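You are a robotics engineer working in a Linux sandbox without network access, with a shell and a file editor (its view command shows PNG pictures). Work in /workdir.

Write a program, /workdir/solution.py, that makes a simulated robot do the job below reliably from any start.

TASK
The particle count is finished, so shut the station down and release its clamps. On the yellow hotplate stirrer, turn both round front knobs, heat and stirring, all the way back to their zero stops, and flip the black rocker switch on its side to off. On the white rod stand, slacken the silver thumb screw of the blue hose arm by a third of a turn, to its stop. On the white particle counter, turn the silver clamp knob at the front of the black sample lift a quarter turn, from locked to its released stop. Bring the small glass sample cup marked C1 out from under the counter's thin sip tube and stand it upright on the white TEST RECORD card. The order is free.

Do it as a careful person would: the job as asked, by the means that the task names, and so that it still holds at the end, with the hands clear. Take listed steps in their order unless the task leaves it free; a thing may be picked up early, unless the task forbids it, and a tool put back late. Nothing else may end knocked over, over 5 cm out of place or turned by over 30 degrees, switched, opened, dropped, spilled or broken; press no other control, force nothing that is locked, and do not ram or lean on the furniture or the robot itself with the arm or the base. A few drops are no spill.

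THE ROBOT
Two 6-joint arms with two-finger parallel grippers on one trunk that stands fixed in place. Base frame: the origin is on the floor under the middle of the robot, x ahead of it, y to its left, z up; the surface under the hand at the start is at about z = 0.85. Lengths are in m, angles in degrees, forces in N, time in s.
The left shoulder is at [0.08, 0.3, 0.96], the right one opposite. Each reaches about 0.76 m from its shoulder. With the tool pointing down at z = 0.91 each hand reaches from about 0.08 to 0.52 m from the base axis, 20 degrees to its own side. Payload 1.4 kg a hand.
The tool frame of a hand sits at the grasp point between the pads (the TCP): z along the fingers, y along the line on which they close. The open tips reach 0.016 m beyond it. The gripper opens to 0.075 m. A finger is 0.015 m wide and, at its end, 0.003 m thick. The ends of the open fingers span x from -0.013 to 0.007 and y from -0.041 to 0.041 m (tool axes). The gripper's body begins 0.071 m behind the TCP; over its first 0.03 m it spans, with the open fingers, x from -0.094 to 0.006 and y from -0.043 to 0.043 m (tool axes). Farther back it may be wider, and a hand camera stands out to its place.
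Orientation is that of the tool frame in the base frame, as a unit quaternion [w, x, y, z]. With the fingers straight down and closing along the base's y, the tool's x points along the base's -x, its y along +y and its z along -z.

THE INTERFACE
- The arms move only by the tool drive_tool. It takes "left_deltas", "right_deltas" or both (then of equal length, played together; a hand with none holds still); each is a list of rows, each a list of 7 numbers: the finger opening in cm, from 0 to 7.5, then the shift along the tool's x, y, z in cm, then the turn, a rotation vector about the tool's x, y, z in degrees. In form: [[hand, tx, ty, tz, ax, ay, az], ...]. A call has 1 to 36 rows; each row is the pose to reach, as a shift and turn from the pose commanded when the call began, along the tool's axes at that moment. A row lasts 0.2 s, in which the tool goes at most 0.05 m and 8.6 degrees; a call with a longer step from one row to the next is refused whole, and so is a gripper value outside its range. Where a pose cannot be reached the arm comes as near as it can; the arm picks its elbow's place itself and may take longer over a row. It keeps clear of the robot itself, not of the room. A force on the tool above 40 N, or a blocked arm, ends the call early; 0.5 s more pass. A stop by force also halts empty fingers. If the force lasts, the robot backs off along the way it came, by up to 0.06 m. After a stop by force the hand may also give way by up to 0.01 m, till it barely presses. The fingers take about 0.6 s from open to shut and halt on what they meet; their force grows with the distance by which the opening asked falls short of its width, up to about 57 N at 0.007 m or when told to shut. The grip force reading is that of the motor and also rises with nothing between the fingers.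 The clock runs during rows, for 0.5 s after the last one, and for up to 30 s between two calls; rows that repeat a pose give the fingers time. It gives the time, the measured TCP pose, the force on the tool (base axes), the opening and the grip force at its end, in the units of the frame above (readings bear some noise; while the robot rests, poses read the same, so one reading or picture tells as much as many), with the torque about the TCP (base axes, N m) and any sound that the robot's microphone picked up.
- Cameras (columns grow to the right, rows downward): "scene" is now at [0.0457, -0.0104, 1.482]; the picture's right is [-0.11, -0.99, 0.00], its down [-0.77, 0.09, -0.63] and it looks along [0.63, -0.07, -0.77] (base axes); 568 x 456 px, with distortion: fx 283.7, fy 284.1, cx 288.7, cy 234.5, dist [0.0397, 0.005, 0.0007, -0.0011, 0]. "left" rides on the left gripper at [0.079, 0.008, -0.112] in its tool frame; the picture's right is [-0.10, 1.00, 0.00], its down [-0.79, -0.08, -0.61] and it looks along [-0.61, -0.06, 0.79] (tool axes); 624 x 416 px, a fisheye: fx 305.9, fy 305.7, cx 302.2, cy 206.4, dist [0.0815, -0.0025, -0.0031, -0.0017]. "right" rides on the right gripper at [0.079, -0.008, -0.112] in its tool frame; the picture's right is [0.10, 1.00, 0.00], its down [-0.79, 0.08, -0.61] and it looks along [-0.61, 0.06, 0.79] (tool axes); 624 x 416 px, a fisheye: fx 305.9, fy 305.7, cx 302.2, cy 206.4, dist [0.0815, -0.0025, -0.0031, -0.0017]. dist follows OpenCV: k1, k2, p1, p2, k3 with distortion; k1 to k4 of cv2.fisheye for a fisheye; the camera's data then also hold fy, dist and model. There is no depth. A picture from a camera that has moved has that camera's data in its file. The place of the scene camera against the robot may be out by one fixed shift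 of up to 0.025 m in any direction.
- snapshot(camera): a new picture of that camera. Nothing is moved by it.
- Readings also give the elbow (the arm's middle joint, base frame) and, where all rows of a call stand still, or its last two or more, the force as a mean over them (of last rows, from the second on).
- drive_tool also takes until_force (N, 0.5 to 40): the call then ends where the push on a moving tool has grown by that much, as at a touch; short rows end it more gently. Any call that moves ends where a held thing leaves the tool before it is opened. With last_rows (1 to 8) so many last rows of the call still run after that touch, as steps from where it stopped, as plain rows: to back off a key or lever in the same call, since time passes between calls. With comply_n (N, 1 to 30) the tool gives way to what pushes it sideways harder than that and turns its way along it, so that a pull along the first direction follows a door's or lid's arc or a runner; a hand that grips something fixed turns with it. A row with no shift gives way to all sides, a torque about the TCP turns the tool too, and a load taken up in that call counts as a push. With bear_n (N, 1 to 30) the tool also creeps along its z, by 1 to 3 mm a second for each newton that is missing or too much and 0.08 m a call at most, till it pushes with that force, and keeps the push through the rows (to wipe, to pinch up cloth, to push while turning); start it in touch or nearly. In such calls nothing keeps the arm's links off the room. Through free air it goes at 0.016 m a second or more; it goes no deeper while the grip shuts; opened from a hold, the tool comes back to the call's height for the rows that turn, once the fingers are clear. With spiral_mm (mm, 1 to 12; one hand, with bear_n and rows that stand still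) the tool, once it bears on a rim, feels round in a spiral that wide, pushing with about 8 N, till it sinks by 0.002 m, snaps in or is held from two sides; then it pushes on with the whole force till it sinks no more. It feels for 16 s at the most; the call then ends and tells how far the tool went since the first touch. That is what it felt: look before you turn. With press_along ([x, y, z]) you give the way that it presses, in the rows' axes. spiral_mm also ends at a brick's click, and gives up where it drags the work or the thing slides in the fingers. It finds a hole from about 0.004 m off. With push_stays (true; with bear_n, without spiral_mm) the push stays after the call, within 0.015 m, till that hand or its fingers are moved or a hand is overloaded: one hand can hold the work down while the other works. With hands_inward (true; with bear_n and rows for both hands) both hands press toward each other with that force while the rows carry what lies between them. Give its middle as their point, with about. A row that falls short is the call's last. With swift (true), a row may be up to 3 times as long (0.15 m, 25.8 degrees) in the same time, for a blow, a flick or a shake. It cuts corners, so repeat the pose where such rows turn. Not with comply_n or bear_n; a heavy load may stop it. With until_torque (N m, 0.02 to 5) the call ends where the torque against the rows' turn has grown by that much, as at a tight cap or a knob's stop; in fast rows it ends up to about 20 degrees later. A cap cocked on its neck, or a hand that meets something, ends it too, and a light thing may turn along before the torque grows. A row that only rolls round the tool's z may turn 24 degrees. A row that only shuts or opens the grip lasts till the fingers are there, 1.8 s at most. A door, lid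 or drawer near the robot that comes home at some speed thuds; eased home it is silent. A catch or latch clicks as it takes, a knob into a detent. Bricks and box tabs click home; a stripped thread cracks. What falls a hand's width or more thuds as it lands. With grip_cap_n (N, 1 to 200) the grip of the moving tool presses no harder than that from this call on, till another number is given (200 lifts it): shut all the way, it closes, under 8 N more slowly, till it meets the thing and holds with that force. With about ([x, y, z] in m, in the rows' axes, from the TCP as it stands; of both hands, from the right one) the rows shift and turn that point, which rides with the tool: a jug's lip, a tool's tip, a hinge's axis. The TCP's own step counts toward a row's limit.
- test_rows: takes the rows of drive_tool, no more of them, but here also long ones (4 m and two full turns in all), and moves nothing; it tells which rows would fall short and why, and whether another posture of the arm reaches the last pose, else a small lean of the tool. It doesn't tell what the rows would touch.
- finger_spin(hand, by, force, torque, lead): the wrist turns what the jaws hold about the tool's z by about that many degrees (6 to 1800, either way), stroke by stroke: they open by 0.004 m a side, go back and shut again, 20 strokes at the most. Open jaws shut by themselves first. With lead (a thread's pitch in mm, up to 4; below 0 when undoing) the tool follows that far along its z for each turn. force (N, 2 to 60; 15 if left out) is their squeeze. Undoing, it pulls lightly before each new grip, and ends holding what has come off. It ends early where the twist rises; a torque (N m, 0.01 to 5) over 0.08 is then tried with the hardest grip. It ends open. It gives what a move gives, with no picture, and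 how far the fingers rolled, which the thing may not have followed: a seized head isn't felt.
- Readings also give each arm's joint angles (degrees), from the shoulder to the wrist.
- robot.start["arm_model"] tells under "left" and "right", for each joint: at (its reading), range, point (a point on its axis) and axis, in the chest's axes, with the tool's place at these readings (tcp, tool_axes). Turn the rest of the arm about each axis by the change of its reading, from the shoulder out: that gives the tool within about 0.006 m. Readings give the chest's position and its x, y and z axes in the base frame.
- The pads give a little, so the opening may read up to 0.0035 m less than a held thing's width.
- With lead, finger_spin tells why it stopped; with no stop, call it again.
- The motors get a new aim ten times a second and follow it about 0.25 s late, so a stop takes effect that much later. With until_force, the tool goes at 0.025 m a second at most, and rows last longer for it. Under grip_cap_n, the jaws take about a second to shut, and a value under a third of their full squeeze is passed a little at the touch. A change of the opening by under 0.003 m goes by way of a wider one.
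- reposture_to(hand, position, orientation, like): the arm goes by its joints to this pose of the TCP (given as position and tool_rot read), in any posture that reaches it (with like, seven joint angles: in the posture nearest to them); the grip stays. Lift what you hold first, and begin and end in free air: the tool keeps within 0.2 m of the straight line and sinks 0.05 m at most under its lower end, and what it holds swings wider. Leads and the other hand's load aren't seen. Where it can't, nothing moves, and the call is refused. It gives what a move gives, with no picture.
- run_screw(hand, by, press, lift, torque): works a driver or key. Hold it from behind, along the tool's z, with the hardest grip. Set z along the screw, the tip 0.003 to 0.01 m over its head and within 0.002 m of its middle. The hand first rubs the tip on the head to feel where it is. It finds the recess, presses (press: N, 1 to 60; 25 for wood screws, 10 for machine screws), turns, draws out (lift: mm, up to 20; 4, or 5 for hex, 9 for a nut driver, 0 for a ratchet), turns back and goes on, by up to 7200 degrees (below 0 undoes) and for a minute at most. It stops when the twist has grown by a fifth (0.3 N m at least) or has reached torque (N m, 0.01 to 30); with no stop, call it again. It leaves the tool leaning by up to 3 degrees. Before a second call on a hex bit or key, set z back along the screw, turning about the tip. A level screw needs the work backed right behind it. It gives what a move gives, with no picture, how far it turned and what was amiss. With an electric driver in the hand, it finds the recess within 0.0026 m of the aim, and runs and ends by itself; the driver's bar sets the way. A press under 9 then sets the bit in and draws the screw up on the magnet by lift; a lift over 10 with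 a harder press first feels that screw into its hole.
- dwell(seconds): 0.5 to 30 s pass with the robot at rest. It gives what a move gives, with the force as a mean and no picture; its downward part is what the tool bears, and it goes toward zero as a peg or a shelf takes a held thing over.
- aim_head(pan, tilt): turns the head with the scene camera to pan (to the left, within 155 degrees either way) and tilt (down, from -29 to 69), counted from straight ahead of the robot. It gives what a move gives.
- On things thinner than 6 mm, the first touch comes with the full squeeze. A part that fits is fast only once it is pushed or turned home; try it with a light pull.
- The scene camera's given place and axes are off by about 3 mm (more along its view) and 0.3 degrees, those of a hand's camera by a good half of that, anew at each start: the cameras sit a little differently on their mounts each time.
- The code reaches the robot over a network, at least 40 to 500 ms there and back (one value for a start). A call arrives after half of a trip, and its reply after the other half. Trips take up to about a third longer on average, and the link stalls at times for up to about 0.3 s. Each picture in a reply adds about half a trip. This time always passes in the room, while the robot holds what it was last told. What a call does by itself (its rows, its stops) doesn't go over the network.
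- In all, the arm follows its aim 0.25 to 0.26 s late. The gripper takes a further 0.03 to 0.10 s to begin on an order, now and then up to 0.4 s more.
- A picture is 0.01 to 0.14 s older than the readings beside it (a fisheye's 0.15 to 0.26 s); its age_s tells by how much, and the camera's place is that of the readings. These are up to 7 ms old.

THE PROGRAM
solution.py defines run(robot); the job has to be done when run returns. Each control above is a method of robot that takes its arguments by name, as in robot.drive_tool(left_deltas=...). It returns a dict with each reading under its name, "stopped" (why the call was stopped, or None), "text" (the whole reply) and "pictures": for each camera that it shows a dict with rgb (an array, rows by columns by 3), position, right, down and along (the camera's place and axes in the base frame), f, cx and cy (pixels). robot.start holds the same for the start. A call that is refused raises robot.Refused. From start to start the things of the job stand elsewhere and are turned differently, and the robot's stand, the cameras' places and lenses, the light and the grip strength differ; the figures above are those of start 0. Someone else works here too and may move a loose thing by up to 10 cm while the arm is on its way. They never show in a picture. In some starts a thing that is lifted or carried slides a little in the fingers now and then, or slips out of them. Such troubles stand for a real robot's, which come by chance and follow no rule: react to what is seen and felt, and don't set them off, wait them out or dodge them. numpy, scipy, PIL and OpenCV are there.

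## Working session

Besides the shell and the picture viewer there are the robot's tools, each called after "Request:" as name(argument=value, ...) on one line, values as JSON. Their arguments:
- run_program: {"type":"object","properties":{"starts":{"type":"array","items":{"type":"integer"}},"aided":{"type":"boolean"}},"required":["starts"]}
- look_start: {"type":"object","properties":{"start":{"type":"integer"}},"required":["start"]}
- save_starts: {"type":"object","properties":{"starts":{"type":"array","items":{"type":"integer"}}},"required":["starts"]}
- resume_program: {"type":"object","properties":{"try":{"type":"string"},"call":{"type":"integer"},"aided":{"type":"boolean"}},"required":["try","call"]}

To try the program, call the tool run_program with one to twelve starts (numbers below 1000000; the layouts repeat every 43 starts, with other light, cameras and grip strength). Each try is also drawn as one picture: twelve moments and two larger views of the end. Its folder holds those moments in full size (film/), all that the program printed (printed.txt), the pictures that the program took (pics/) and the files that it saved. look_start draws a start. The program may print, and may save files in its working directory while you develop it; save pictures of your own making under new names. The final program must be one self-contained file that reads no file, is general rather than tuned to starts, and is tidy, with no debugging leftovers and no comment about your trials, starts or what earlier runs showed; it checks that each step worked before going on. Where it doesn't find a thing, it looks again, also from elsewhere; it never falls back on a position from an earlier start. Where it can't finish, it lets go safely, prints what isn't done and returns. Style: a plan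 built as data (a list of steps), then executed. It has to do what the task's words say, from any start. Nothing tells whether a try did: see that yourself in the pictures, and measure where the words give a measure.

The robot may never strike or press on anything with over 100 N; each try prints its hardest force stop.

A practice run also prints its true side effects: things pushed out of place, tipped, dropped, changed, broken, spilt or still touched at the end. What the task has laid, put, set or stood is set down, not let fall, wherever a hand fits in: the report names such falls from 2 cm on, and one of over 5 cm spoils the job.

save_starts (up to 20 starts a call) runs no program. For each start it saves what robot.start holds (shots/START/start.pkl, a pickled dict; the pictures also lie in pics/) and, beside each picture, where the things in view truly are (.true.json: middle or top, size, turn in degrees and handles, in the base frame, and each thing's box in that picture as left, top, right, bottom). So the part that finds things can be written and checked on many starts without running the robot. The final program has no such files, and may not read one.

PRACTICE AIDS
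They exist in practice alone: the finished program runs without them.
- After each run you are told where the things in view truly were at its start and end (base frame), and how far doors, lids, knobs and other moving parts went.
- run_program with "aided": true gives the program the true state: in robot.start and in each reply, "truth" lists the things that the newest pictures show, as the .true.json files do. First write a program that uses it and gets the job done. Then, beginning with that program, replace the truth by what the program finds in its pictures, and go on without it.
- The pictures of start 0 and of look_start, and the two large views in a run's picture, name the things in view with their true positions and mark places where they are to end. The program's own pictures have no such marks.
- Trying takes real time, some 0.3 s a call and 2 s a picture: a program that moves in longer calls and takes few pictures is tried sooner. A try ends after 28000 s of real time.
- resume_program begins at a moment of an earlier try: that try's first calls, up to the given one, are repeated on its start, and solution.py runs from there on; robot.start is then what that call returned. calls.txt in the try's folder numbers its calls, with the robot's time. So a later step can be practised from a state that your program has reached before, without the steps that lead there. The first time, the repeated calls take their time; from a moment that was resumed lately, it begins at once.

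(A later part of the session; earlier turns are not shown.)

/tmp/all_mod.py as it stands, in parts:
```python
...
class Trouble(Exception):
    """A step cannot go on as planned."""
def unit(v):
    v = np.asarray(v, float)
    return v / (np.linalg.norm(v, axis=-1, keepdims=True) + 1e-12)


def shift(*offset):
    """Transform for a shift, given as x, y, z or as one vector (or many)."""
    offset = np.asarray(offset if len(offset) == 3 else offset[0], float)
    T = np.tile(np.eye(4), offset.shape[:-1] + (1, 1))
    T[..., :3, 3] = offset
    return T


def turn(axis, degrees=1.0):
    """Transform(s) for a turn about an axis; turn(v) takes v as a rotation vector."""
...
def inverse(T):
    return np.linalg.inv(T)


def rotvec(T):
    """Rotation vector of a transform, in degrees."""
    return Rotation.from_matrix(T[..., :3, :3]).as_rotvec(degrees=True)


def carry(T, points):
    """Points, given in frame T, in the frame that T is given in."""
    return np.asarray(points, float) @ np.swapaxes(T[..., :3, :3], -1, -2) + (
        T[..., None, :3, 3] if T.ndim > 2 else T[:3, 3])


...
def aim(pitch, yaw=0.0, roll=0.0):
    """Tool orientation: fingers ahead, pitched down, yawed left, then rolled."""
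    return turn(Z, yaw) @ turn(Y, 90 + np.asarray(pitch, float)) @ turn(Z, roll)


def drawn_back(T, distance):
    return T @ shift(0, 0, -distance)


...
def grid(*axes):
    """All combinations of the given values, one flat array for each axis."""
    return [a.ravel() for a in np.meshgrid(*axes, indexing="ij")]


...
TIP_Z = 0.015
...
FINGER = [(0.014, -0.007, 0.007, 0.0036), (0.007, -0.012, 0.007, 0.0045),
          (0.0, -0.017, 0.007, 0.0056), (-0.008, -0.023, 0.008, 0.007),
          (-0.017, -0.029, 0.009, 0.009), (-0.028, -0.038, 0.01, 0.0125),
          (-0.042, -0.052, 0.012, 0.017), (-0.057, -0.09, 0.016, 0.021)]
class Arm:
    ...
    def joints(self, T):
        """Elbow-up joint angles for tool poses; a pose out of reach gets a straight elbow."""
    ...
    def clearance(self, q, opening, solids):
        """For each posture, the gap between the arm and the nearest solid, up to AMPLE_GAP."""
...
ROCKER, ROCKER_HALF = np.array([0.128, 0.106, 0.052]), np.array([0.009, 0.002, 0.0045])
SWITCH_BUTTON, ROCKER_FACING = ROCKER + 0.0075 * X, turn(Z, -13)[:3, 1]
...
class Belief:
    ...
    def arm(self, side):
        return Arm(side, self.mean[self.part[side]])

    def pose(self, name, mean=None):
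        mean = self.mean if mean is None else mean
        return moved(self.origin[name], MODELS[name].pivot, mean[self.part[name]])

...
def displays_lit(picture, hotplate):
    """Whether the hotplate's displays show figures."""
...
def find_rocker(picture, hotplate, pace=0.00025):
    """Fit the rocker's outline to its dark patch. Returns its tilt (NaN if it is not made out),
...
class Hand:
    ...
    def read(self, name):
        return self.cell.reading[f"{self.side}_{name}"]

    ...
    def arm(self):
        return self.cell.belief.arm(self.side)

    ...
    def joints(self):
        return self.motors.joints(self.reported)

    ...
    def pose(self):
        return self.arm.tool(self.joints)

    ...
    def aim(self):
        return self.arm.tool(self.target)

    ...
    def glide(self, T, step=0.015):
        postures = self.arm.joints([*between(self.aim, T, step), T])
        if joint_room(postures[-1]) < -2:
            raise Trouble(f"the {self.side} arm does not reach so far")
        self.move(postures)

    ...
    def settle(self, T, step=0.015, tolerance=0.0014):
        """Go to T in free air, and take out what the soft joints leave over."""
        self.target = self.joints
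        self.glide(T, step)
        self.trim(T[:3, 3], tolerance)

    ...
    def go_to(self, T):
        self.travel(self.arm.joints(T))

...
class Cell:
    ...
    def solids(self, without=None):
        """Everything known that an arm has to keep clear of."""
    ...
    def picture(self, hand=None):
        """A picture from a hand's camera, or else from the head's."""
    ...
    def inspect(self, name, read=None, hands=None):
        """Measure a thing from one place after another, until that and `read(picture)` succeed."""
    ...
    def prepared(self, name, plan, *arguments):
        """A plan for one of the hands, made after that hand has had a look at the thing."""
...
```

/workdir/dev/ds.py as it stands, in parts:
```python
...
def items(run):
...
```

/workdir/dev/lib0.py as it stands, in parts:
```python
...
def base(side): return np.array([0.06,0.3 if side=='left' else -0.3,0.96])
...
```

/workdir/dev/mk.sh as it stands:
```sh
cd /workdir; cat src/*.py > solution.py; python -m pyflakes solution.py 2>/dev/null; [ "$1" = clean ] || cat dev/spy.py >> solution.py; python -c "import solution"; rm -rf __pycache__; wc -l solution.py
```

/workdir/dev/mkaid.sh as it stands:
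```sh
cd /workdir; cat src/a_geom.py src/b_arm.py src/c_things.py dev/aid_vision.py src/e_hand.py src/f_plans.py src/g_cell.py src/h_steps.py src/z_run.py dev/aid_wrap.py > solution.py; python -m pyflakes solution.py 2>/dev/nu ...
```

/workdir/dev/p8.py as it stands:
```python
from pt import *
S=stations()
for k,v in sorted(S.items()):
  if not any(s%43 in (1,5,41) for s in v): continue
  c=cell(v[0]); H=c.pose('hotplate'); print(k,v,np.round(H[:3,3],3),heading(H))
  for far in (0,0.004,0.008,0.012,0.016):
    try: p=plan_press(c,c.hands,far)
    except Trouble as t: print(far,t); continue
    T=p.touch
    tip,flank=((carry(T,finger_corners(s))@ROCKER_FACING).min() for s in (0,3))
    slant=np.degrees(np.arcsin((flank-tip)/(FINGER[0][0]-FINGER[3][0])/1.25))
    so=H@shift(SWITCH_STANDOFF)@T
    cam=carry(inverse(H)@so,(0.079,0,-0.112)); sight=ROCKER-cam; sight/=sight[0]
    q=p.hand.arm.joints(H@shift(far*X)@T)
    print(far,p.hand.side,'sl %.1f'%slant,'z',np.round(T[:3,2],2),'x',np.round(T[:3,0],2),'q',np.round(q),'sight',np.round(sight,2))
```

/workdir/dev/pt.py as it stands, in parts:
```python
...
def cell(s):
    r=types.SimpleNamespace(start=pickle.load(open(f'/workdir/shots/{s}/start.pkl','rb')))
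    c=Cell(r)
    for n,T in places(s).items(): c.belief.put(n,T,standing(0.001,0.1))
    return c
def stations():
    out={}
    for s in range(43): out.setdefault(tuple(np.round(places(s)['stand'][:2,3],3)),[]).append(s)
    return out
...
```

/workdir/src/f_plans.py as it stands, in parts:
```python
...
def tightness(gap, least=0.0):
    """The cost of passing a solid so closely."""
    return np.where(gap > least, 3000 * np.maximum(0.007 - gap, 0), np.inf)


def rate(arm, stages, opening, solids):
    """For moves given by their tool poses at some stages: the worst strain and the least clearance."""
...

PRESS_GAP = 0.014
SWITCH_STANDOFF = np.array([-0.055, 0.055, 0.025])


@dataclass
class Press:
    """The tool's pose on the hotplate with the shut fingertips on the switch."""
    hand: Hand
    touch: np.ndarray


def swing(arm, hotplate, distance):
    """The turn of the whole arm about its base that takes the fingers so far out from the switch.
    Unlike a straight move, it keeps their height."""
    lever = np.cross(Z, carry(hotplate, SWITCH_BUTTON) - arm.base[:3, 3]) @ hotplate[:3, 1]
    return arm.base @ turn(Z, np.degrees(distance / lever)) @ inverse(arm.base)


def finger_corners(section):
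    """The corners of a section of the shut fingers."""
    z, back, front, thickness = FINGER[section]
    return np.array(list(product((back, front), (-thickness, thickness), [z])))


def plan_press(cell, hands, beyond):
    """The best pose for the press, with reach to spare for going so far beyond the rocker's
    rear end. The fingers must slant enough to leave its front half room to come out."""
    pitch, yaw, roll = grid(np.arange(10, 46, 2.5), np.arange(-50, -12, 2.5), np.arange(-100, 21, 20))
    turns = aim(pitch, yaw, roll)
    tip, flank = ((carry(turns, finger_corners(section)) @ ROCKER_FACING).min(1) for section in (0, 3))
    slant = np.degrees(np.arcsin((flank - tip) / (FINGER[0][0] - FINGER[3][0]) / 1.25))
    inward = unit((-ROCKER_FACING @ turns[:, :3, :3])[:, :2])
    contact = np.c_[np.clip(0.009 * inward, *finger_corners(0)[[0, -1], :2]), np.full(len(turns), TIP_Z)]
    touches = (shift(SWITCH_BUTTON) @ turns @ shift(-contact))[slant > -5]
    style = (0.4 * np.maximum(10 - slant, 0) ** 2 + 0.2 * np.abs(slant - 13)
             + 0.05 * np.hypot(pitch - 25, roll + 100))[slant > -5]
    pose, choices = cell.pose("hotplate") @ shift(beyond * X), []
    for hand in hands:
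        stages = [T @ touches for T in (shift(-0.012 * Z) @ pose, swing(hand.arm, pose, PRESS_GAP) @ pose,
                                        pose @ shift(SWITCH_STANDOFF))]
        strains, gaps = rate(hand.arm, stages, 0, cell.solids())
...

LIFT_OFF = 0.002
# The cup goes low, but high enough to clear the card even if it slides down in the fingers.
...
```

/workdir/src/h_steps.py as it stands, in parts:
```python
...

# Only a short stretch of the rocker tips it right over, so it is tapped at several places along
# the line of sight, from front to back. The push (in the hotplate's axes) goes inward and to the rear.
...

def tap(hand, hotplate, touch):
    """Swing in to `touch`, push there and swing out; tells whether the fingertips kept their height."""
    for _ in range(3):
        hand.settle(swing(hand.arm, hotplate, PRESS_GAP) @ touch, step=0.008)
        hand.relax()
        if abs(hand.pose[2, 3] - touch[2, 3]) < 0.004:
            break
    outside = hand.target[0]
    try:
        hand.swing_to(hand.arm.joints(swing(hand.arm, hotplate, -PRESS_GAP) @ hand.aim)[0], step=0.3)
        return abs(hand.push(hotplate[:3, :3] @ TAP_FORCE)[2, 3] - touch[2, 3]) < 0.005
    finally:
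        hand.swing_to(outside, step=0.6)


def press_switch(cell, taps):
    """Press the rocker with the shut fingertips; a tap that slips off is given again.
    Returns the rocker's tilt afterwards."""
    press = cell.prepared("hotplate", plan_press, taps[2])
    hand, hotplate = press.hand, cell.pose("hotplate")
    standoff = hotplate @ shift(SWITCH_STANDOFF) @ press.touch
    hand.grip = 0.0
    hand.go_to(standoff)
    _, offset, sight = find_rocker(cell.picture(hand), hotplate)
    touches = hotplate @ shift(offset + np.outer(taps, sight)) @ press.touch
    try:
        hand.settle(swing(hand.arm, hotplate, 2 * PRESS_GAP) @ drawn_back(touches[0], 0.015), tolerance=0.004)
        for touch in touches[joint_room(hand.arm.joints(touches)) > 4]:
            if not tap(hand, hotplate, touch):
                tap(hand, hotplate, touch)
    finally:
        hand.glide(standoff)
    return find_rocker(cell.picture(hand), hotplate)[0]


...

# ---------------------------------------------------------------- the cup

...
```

```bash
cd /workdir; cp dev/clean_036.py solution.py; python dev/p8.py
```

```text
(np.float64(0.503), np.float64(-0.727)) [1] [ 0.531 -0.533  0.85 ] -42.30000000000001
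0 right sl 0.4 z [ 0.93 -0.29 -0.22] x [-0.26 -0.95  0.17] q [ -6.  82.  30.  -2.  52. -84.] sight [ 1.   -0.13 -0.36]
0.004 right sl -1.7 z [ 0.94 -0.25 -0.22] x [-0.22 -0.96  0.17] q [ -7.  79.  36.  -6.  49. -85.] sight [ 1.   -0.1  -0.36]
0.008 right sl -1.7 z [ 0.94 -0.25 -0.22] x [-0.22 -0.96  0.17] q [ -7.  81.  32.  -4.  49. -85.] sight [ 1.   -0.1  -0.36]
0.012 right sl -1.7 z [ 0.94 -0.25 -0.22] x [-0.22 -0.96  0.17] q [ -7.  84.  26.  -1.  48. -86.] sight [ 1.   -0.1  -0.36]
0.016 right sl -3.7 z [ 0.94 -0.21 -0.26] x [-0.17 -0.97  0.17] q [ -8.  81.  30.   0.  45. -85.] sight [ 1.   -0.07 -0.4 ]
(np.float64(0.72), np.float64(-0.008)) [9, 16, 18, 31, 39, 41, 42] [0.603 0.149 0.85 ] 2.7
0 left sl 11.8 z [ 0.76 -0.49 -0.42] x [-0.47 -0.87  0.16] q [  9.  63.  58.   1.  35. -81.] sight [ 1.   -0.3  -0.51]
0.004 left sl 11.8 z [ 0.76 -0.49 -0.42] x [-0.47 -0.87  0.16] q [  9.  64.  55.   2.  35. -81.] sight [ 1.   -0.3  -0.51]
0.008 left sl 12.0 z [ 0.78 -0.5  -0.38] x [-0.47 -0.87  0.16] q [  9.  65.  56.  -3.  35. -83.] sight [ 1.   -0.31 -0.47]
0.012 left sl 12.1 z [ 0.79 -0.5  -0.34] x [-0.48 -0.86  0.16] q [  9.  66.  56.  -7.  36. -84.] sight [ 1.   -0.31 -0.44]
0.016 left sl 12.1 z [ 0.79 -0.5  -0.34] x [-0.48 -0.86  0.16] q [  9.  67.  53.  -6.  36. -85.] sight [ 1.   -0.31 -0.44]
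(np.float64(0.77), np.float64(0.042)) [5, 6, 12, 20, 28, 36] [0.653 0.199 0.85 ] 2.7
0 left sl 6.4 z [ 0.88 -0.41 -0.22] x [-0.38 -0.91  0.17] q [ 12.  77.  43. -14.  34. -92.] sight [ 1.   -0.22 -0.35]
0.004 left sl 6.4 z [ 0.88 -0.41 -0.22] x [-0.38 -0.91  0.17] q [ 12.  78.  39. -12.  34. -92.] sight [ 1.   -0.22 -0.35]
0.008 left sl 6.4 z [ 0.88 -0.41 -0.22] x [-0.38 -0.91  0.17] q [ 12.  81.  35. -10.  34. -92.] sight [ 1.   -0.22 -0.35]
0.012 left sl 4.4 z [ 0.9  -0.37 -0.22] x [-0.34 -0.92  0.17] q [ 12.  79.  37. -12.  31. -92.] sight [ 1.   -0.19 -0.35]
0.016 left sl 4.4 z [ 0.9  -0.37 -0.22] x [-0.34 -0.92  0.17] q [ 11.  82.  32. -10.  30. -93.] sight [ 1.   -0.19 -0.35]
```

```bash
cd /workdir; cp -r src dev/src_040; python - <<'EOF'
import re
p='src/f_plans.py'; s=open(p).read()
a=s.index('PRESS_GAP = 0.014'); b=s.index('LIFT_OFF = 0.002')
new='''PRESS_GAP = 0.014
SWITCH_STANDOFF = np.array([-0.055, 0.055, 0.025])
# At the edge of its reach, the arm may lessen the slant of the fingers by so many degrees.
EASINGS = np.arange(9)
LEAST_ELBOW = 30


@dataclass
class Press:
    """The tool's pose with the shut fingertips on the switch, from the point that they touch."""
    hand: Hand
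    touch: np.ndarray

    def at(self, spot):
        """The tool's pose for touching a spot, eased as far as it takes to keep the elbow bent."""
        poses = spot @ turn(Z, EASINGS) @ self.touch
        poses = poses[self.hand.arm.joints(poses)[:, 2] > LEAST_ELBOW]
        if not len(poses):
            raise Trouble("the switch is out of reach")
        return poses[0]


def swing(arm, hotplate, distance):
    """The turn of the whole arm about its base that takes the fingers so far out from the switch.
    Unlike a straight move, it keeps their height."""
    lever = np.cross(Z, carry(hotplate, SWITCH_BUTTON) - arm.base[:3, 3]) @ hotplate[:3, 1]
    return arm.base @ turn(Z, np.degrees(distance / lever)) @ inverse(arm.base)


def finger_corners(section):
    """The corners of a section of the shut fingers."""
    z, back, front, thickness = FINGER[section]
    return np.array(list(product((back, front), (-thickness, thickness), [z])))


def plan_press(cell, hands):
    """The best pose for the press. The fingers must slant enough to leave the rocker's
    front half room to come out."""
    pitch, yaw, roll = grid(np.arange(10, 46, 2.5), np.arange(-50, -12, 2.5), np.arange(-100, 21, 20))
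    turns = aim(pitch, yaw, roll)
    tip, flank = ((carry(turns, finger_corners(section)) @ ROCKER_FACING).min(1) for section in (0, 3))
    slant = np.degrees(np.arcsin((flank - tip) / (FINGER[0][0] - FINGER[3][0]) / 1.25))
    inward = unit((-ROCKER_FACING @ turns[:, :3, :3])[:, :2])
    contact = np.c_[np.clip(0.009 * inward, *finger_corners(0)[[0, -1], :2]), np.full(len(turns), TIP_Z)]
    touches = (turns @ shift(-contact))[slant > -5]
    style = (0.4 * np.maximum(10 - slant, 0) ** 2 + 0.2 * np.abs(slant - 13)
             + 0.05 * np.hypot(pitch - 25, roll + 100))[slant > -5]
    hotplate, choices = cell.pose("hotplate"), []
    spot = hotplate @ shift(SWITCH_BUTTON)
    low = spot @ shift(-0.012 * Z)
    for hand in hands:
        stages = [T @ touches for T in (low, low @ turn(Z, EASINGS[-1]), spot @ shift(SWITCH_STANDOFF),
                                        swing(hand.arm, hotplate, PRESS_GAP) @ spot)]
        strains, gaps = rate(hand.arm, stages, 0, cell.solids())
        costs = style + strains + tightness(gaps + 0.004, 0.004)
        choices.append((costs.min(), Press(hand, touches[np.argmin(costs)])))
    cost, press = min(choices, key=lambda choice: choice[0])
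    if np.isinf(cost):
        raise Trouble("the switch is out of reach")
    return press


'''
open(p,'w').write(s[:a]+new+s[b:])
p='src/h_steps.py'; s=open(p).read()
a=s.index('# Only a short stretch'); b=s.index('def tap(')
s=s[:a]+'''# Only a short stretch of the rocker tips it right over, so it is tapped at one place after another
# along the line of sight. The push (in the hotplate's axes) goes inward and to the rear.
TAPS = np.linspace(-0.005, 0.0195, 8)
TAP_FORCE = np.array([3.5, -4.5, 0.0])
ROCKER_OVER = -8


'''+s[b:]
a=s.index('def press_switch('); b=s.index('# ---------------------------------------------------------------- the cup')
s=s[:a]+'''def press_switch(cell, beyond):
    """Find the rocker and tap it, so far beyond its rear end; a tap that slips off is given again.
    Returns the rocker's tilt before and after."""
    press = cell.prepared("hotplate", plan_press)
    hand, hotplate = press.hand, cell.pose("hotplate")
    standoff = hotplate @ shift(SWITCH_BUTTON + SWITCH_STANDOFF) @ press.touch
    hand.grip = 0.0
    hand.go_to(standoff)
    before, offset, sight = find_rocker(cell.picture(hand), hotplate)
    with suppress(Trouble):
        touch = press.at(hotplate @ shift(SWITCH_BUTTON + offset + beyond * sight))
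        hand.settle(swing(hand.arm, hotplate, 2 * PRESS_GAP) @ drawn_back(touch, 0.015), tolerance=0.004)
        if not tap(hand, hotplate, touch):
            tap(hand, hotplate, touch)
    hand.glide(standoff)
    return before, find_rocker(cell.picture(hand), hotplate)[0]


def switch_off(cell):
    """Tap the rocker until it has been tipped over and pressed home, and the displays are dark."""
    for beyond in TAPS:
        if any(tilt > ROCKER_OVER for tilt in press_switch(cell, beyond)):
            reason = "the rocker is not right over"
        elif cell.inspect("hotplate", lambda picture: displays_lit(picture, cell.pose("hotplate"))):
            reason = "the displays are still lit"
        else:
            return
    raise Trouble(reason)


'''+s[b:]
open(p,'w').write(s)
EOF
cat > dev/p8.py <<'EOF'
from pt import *
S=stations()
for k,v in sorted(S.items()):
    c=cell(v[0]); H=c.pose('hotplate'); t=time.time()
    p=plan_press(c,c.hands); T=p.touch; t=time.time()-t
    tip,flank=((carry(T,finger_corners(s))@ROCKER_FACING).min() for s in (0,3))
    slant=np.degrees(np.arcsin((flank-tip)/(FINGER[0][0]-FINGER[3][0])/1.25))
    so=H@shift(SWITCH_BUTTON+SWITCH_STANDOFF)@T
    cam=carry(inverse(H)@so,(0.079,0,-0.112)); sight=ROCKER-cam; sight/=sight[0]
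    Ts=np.array([p.at(H@shift(SWITCH_BUTTON+b*sight)) for b in TAPS]); q=p.hand.arm.joints(Ts)
    ease=np.round(rotvec(Ts@inverse(H@T))[:,2])
    sol=[s for s in c.solids() if s.name not in('housing','plate')]
    print(v[:3],p.hand.side[0],'sl %.1f'%slant,'z',np.round(T[:3,2],2),'x',np.round(T[:3,0],2),'el',np.round(q[[0,3,-1],2]),'ease',ease[[0,3,4,5,6,7]],'gap',np.round(1000*p.hand.arm.clearance(q[[0,-1]],0,sol)),'%.1fs'%t)
EOF
python dev/p8.py
```

```text
[1] r sl 0.4 z [ 0.93 -0.29 -0.22] x [-0.26 -0.95  0.17] el [35. 33. 31.] ease [-0.  2.  3.  3.  4.  5.] gap [16.  4.] 0.0s
[2] l sl 13.7 z [ 0.74 -0.52 -0.42] x [-0.5  -0.85  0.16] el [98. 95. 90.] ease [0. 0. 0. 0. 0. 0.] gap [35. 27.] 0.2s
[11] l sl 13.7 z [ 0.74 -0.52 -0.42] x [-0.5  -0.85  0.16] el [97. 94. 90.] ease [0. 0. 0. 0. 0. 0.] gap [35. 27.] 0.2s
[4] l sl 13.7 z [ 0.74 -0.52 -0.42] x [-0.5  -0.85  0.16] el [85. 82. 78.] ease [0. 0. 0. 0. 0. 0.] gap [35. 27.] 0.2s
[8] l sl 13.7 z [ 0.74 -0.52 -0.42] x [-0.5  -0.85  0.16] el [57. 50. 39.] ease [0. 0. 0. 0. 0. 0.] gap [35. 27.] 0.1s
[7, 15, 17] l sl 13.7 z [ 0.74 -0.52 -0.42] x [-0.5  -0.85  0.16] el [83. 79. 74.] ease [0. 0. 0. 0. 0. 0.] gap [35. 27.] 0.2s
[0, 30] l sl 13.7 z [ 0.74 -0.52 -0.42] x [-0.5  -0.85  0.16] el [80. 76. 70.] ease [0. 0. 0. 0. 0. 0.] gap [35. 27.] 0.2s
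[24] l sl 11.8 z [ 0.76 -0.49 -0.42] x [-0.47 -0.87  0.16] el [57. 53. 45.] ease [0. 0. 0. 0. 0. 0.] gap [33. 27.] 0.1s
[29] l sl 8.4 z [ 0.87 -0.45 -0.22] x [-0.42 -0.89  0.17] el [47. 41. 34.] ease [0. 0. 0. 0. 0. 1.] gap [17.  8.] 0.0s
[27] l sl 13.7 z [ 0.74 -0.52 -0.42] x [-0.5  -0.85  0.16] el [62. 56. 47.] ease [0. 0. 0. 0. 0. 0.] gap [35. 27.] 0.1s
[3] l sl 13.7 z [ 0.74 -0.52 -0.42] x [-0.5  -0.85  0.16] el [60. 55. 45.] ease [0. 0. 0. 0. 0. 0.] gap [35. 27.] 0.1s
[9, 16, 18] l sl 11.8 z [ 0.76 -0.49 -0.42] x [-0.47 -0.87  0.16] el [60. 55. 45.] ease [0. 0. 0. 0. 0. 0.] gap [33. 27.] 0.1s
[13] l sl 12.0 z [ 0.78 -0.5  -0.38] x [-0.47 -0.87  0.16] el [56. 50. 40.] ease [0. 0. 0. 0. 0. 0.] gap [32. 23.] 0.1s
[19, 35] l sl 10.3 z [ 0.83 -0.48 -0.3 ] x [-0.45 -0.88  0.17] el [56. 50. 41.] ease [-0. -0. -0. -0. -0. -0.] gap [26. 15.] 0.1s
[34, 37] l sl 8.4 z [ 0.87 -0.45 -0.22] x [-0.42 -0.89  0.17] el [51. 42. 32.] ease [0. 0. 0. 0. 1. 3.] gap [17.  8.] 0.1s
[14, 22, 33] l sl 8.4 z [ 0.87 -0.45 -0.22] x [-0.42 -0.89  0.17] el [53. 45. 32.] ease [0. 0. 0. 0. 0. 1.] gap [17.  8.] 0.0s
[10, 21, 25] l sl 8.4 z [ 0.87 -0.45 -0.22] x [-0.42 -0.89  0.17] el [49. 40. 33.] ease [0. 0. 0. 0. 1. 3.] gap [17.  8.] 0.0s
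[5, 6, 12] l sl 6.4 z [ 0.88 -0.41 -0.22] x [-0.38 -0.91  0.17] el [47. 38. 33.] ease [-0. -0. -0.  1.  2.  4.] gap [17.  8.] 0.0s
```

```bash
cd /workdir; sh dev/mk.sh && echo 'PLAN[:] = [PLAN[0], PLAN[3]]' >> solution.py
```

```text
1964 solution.py
```

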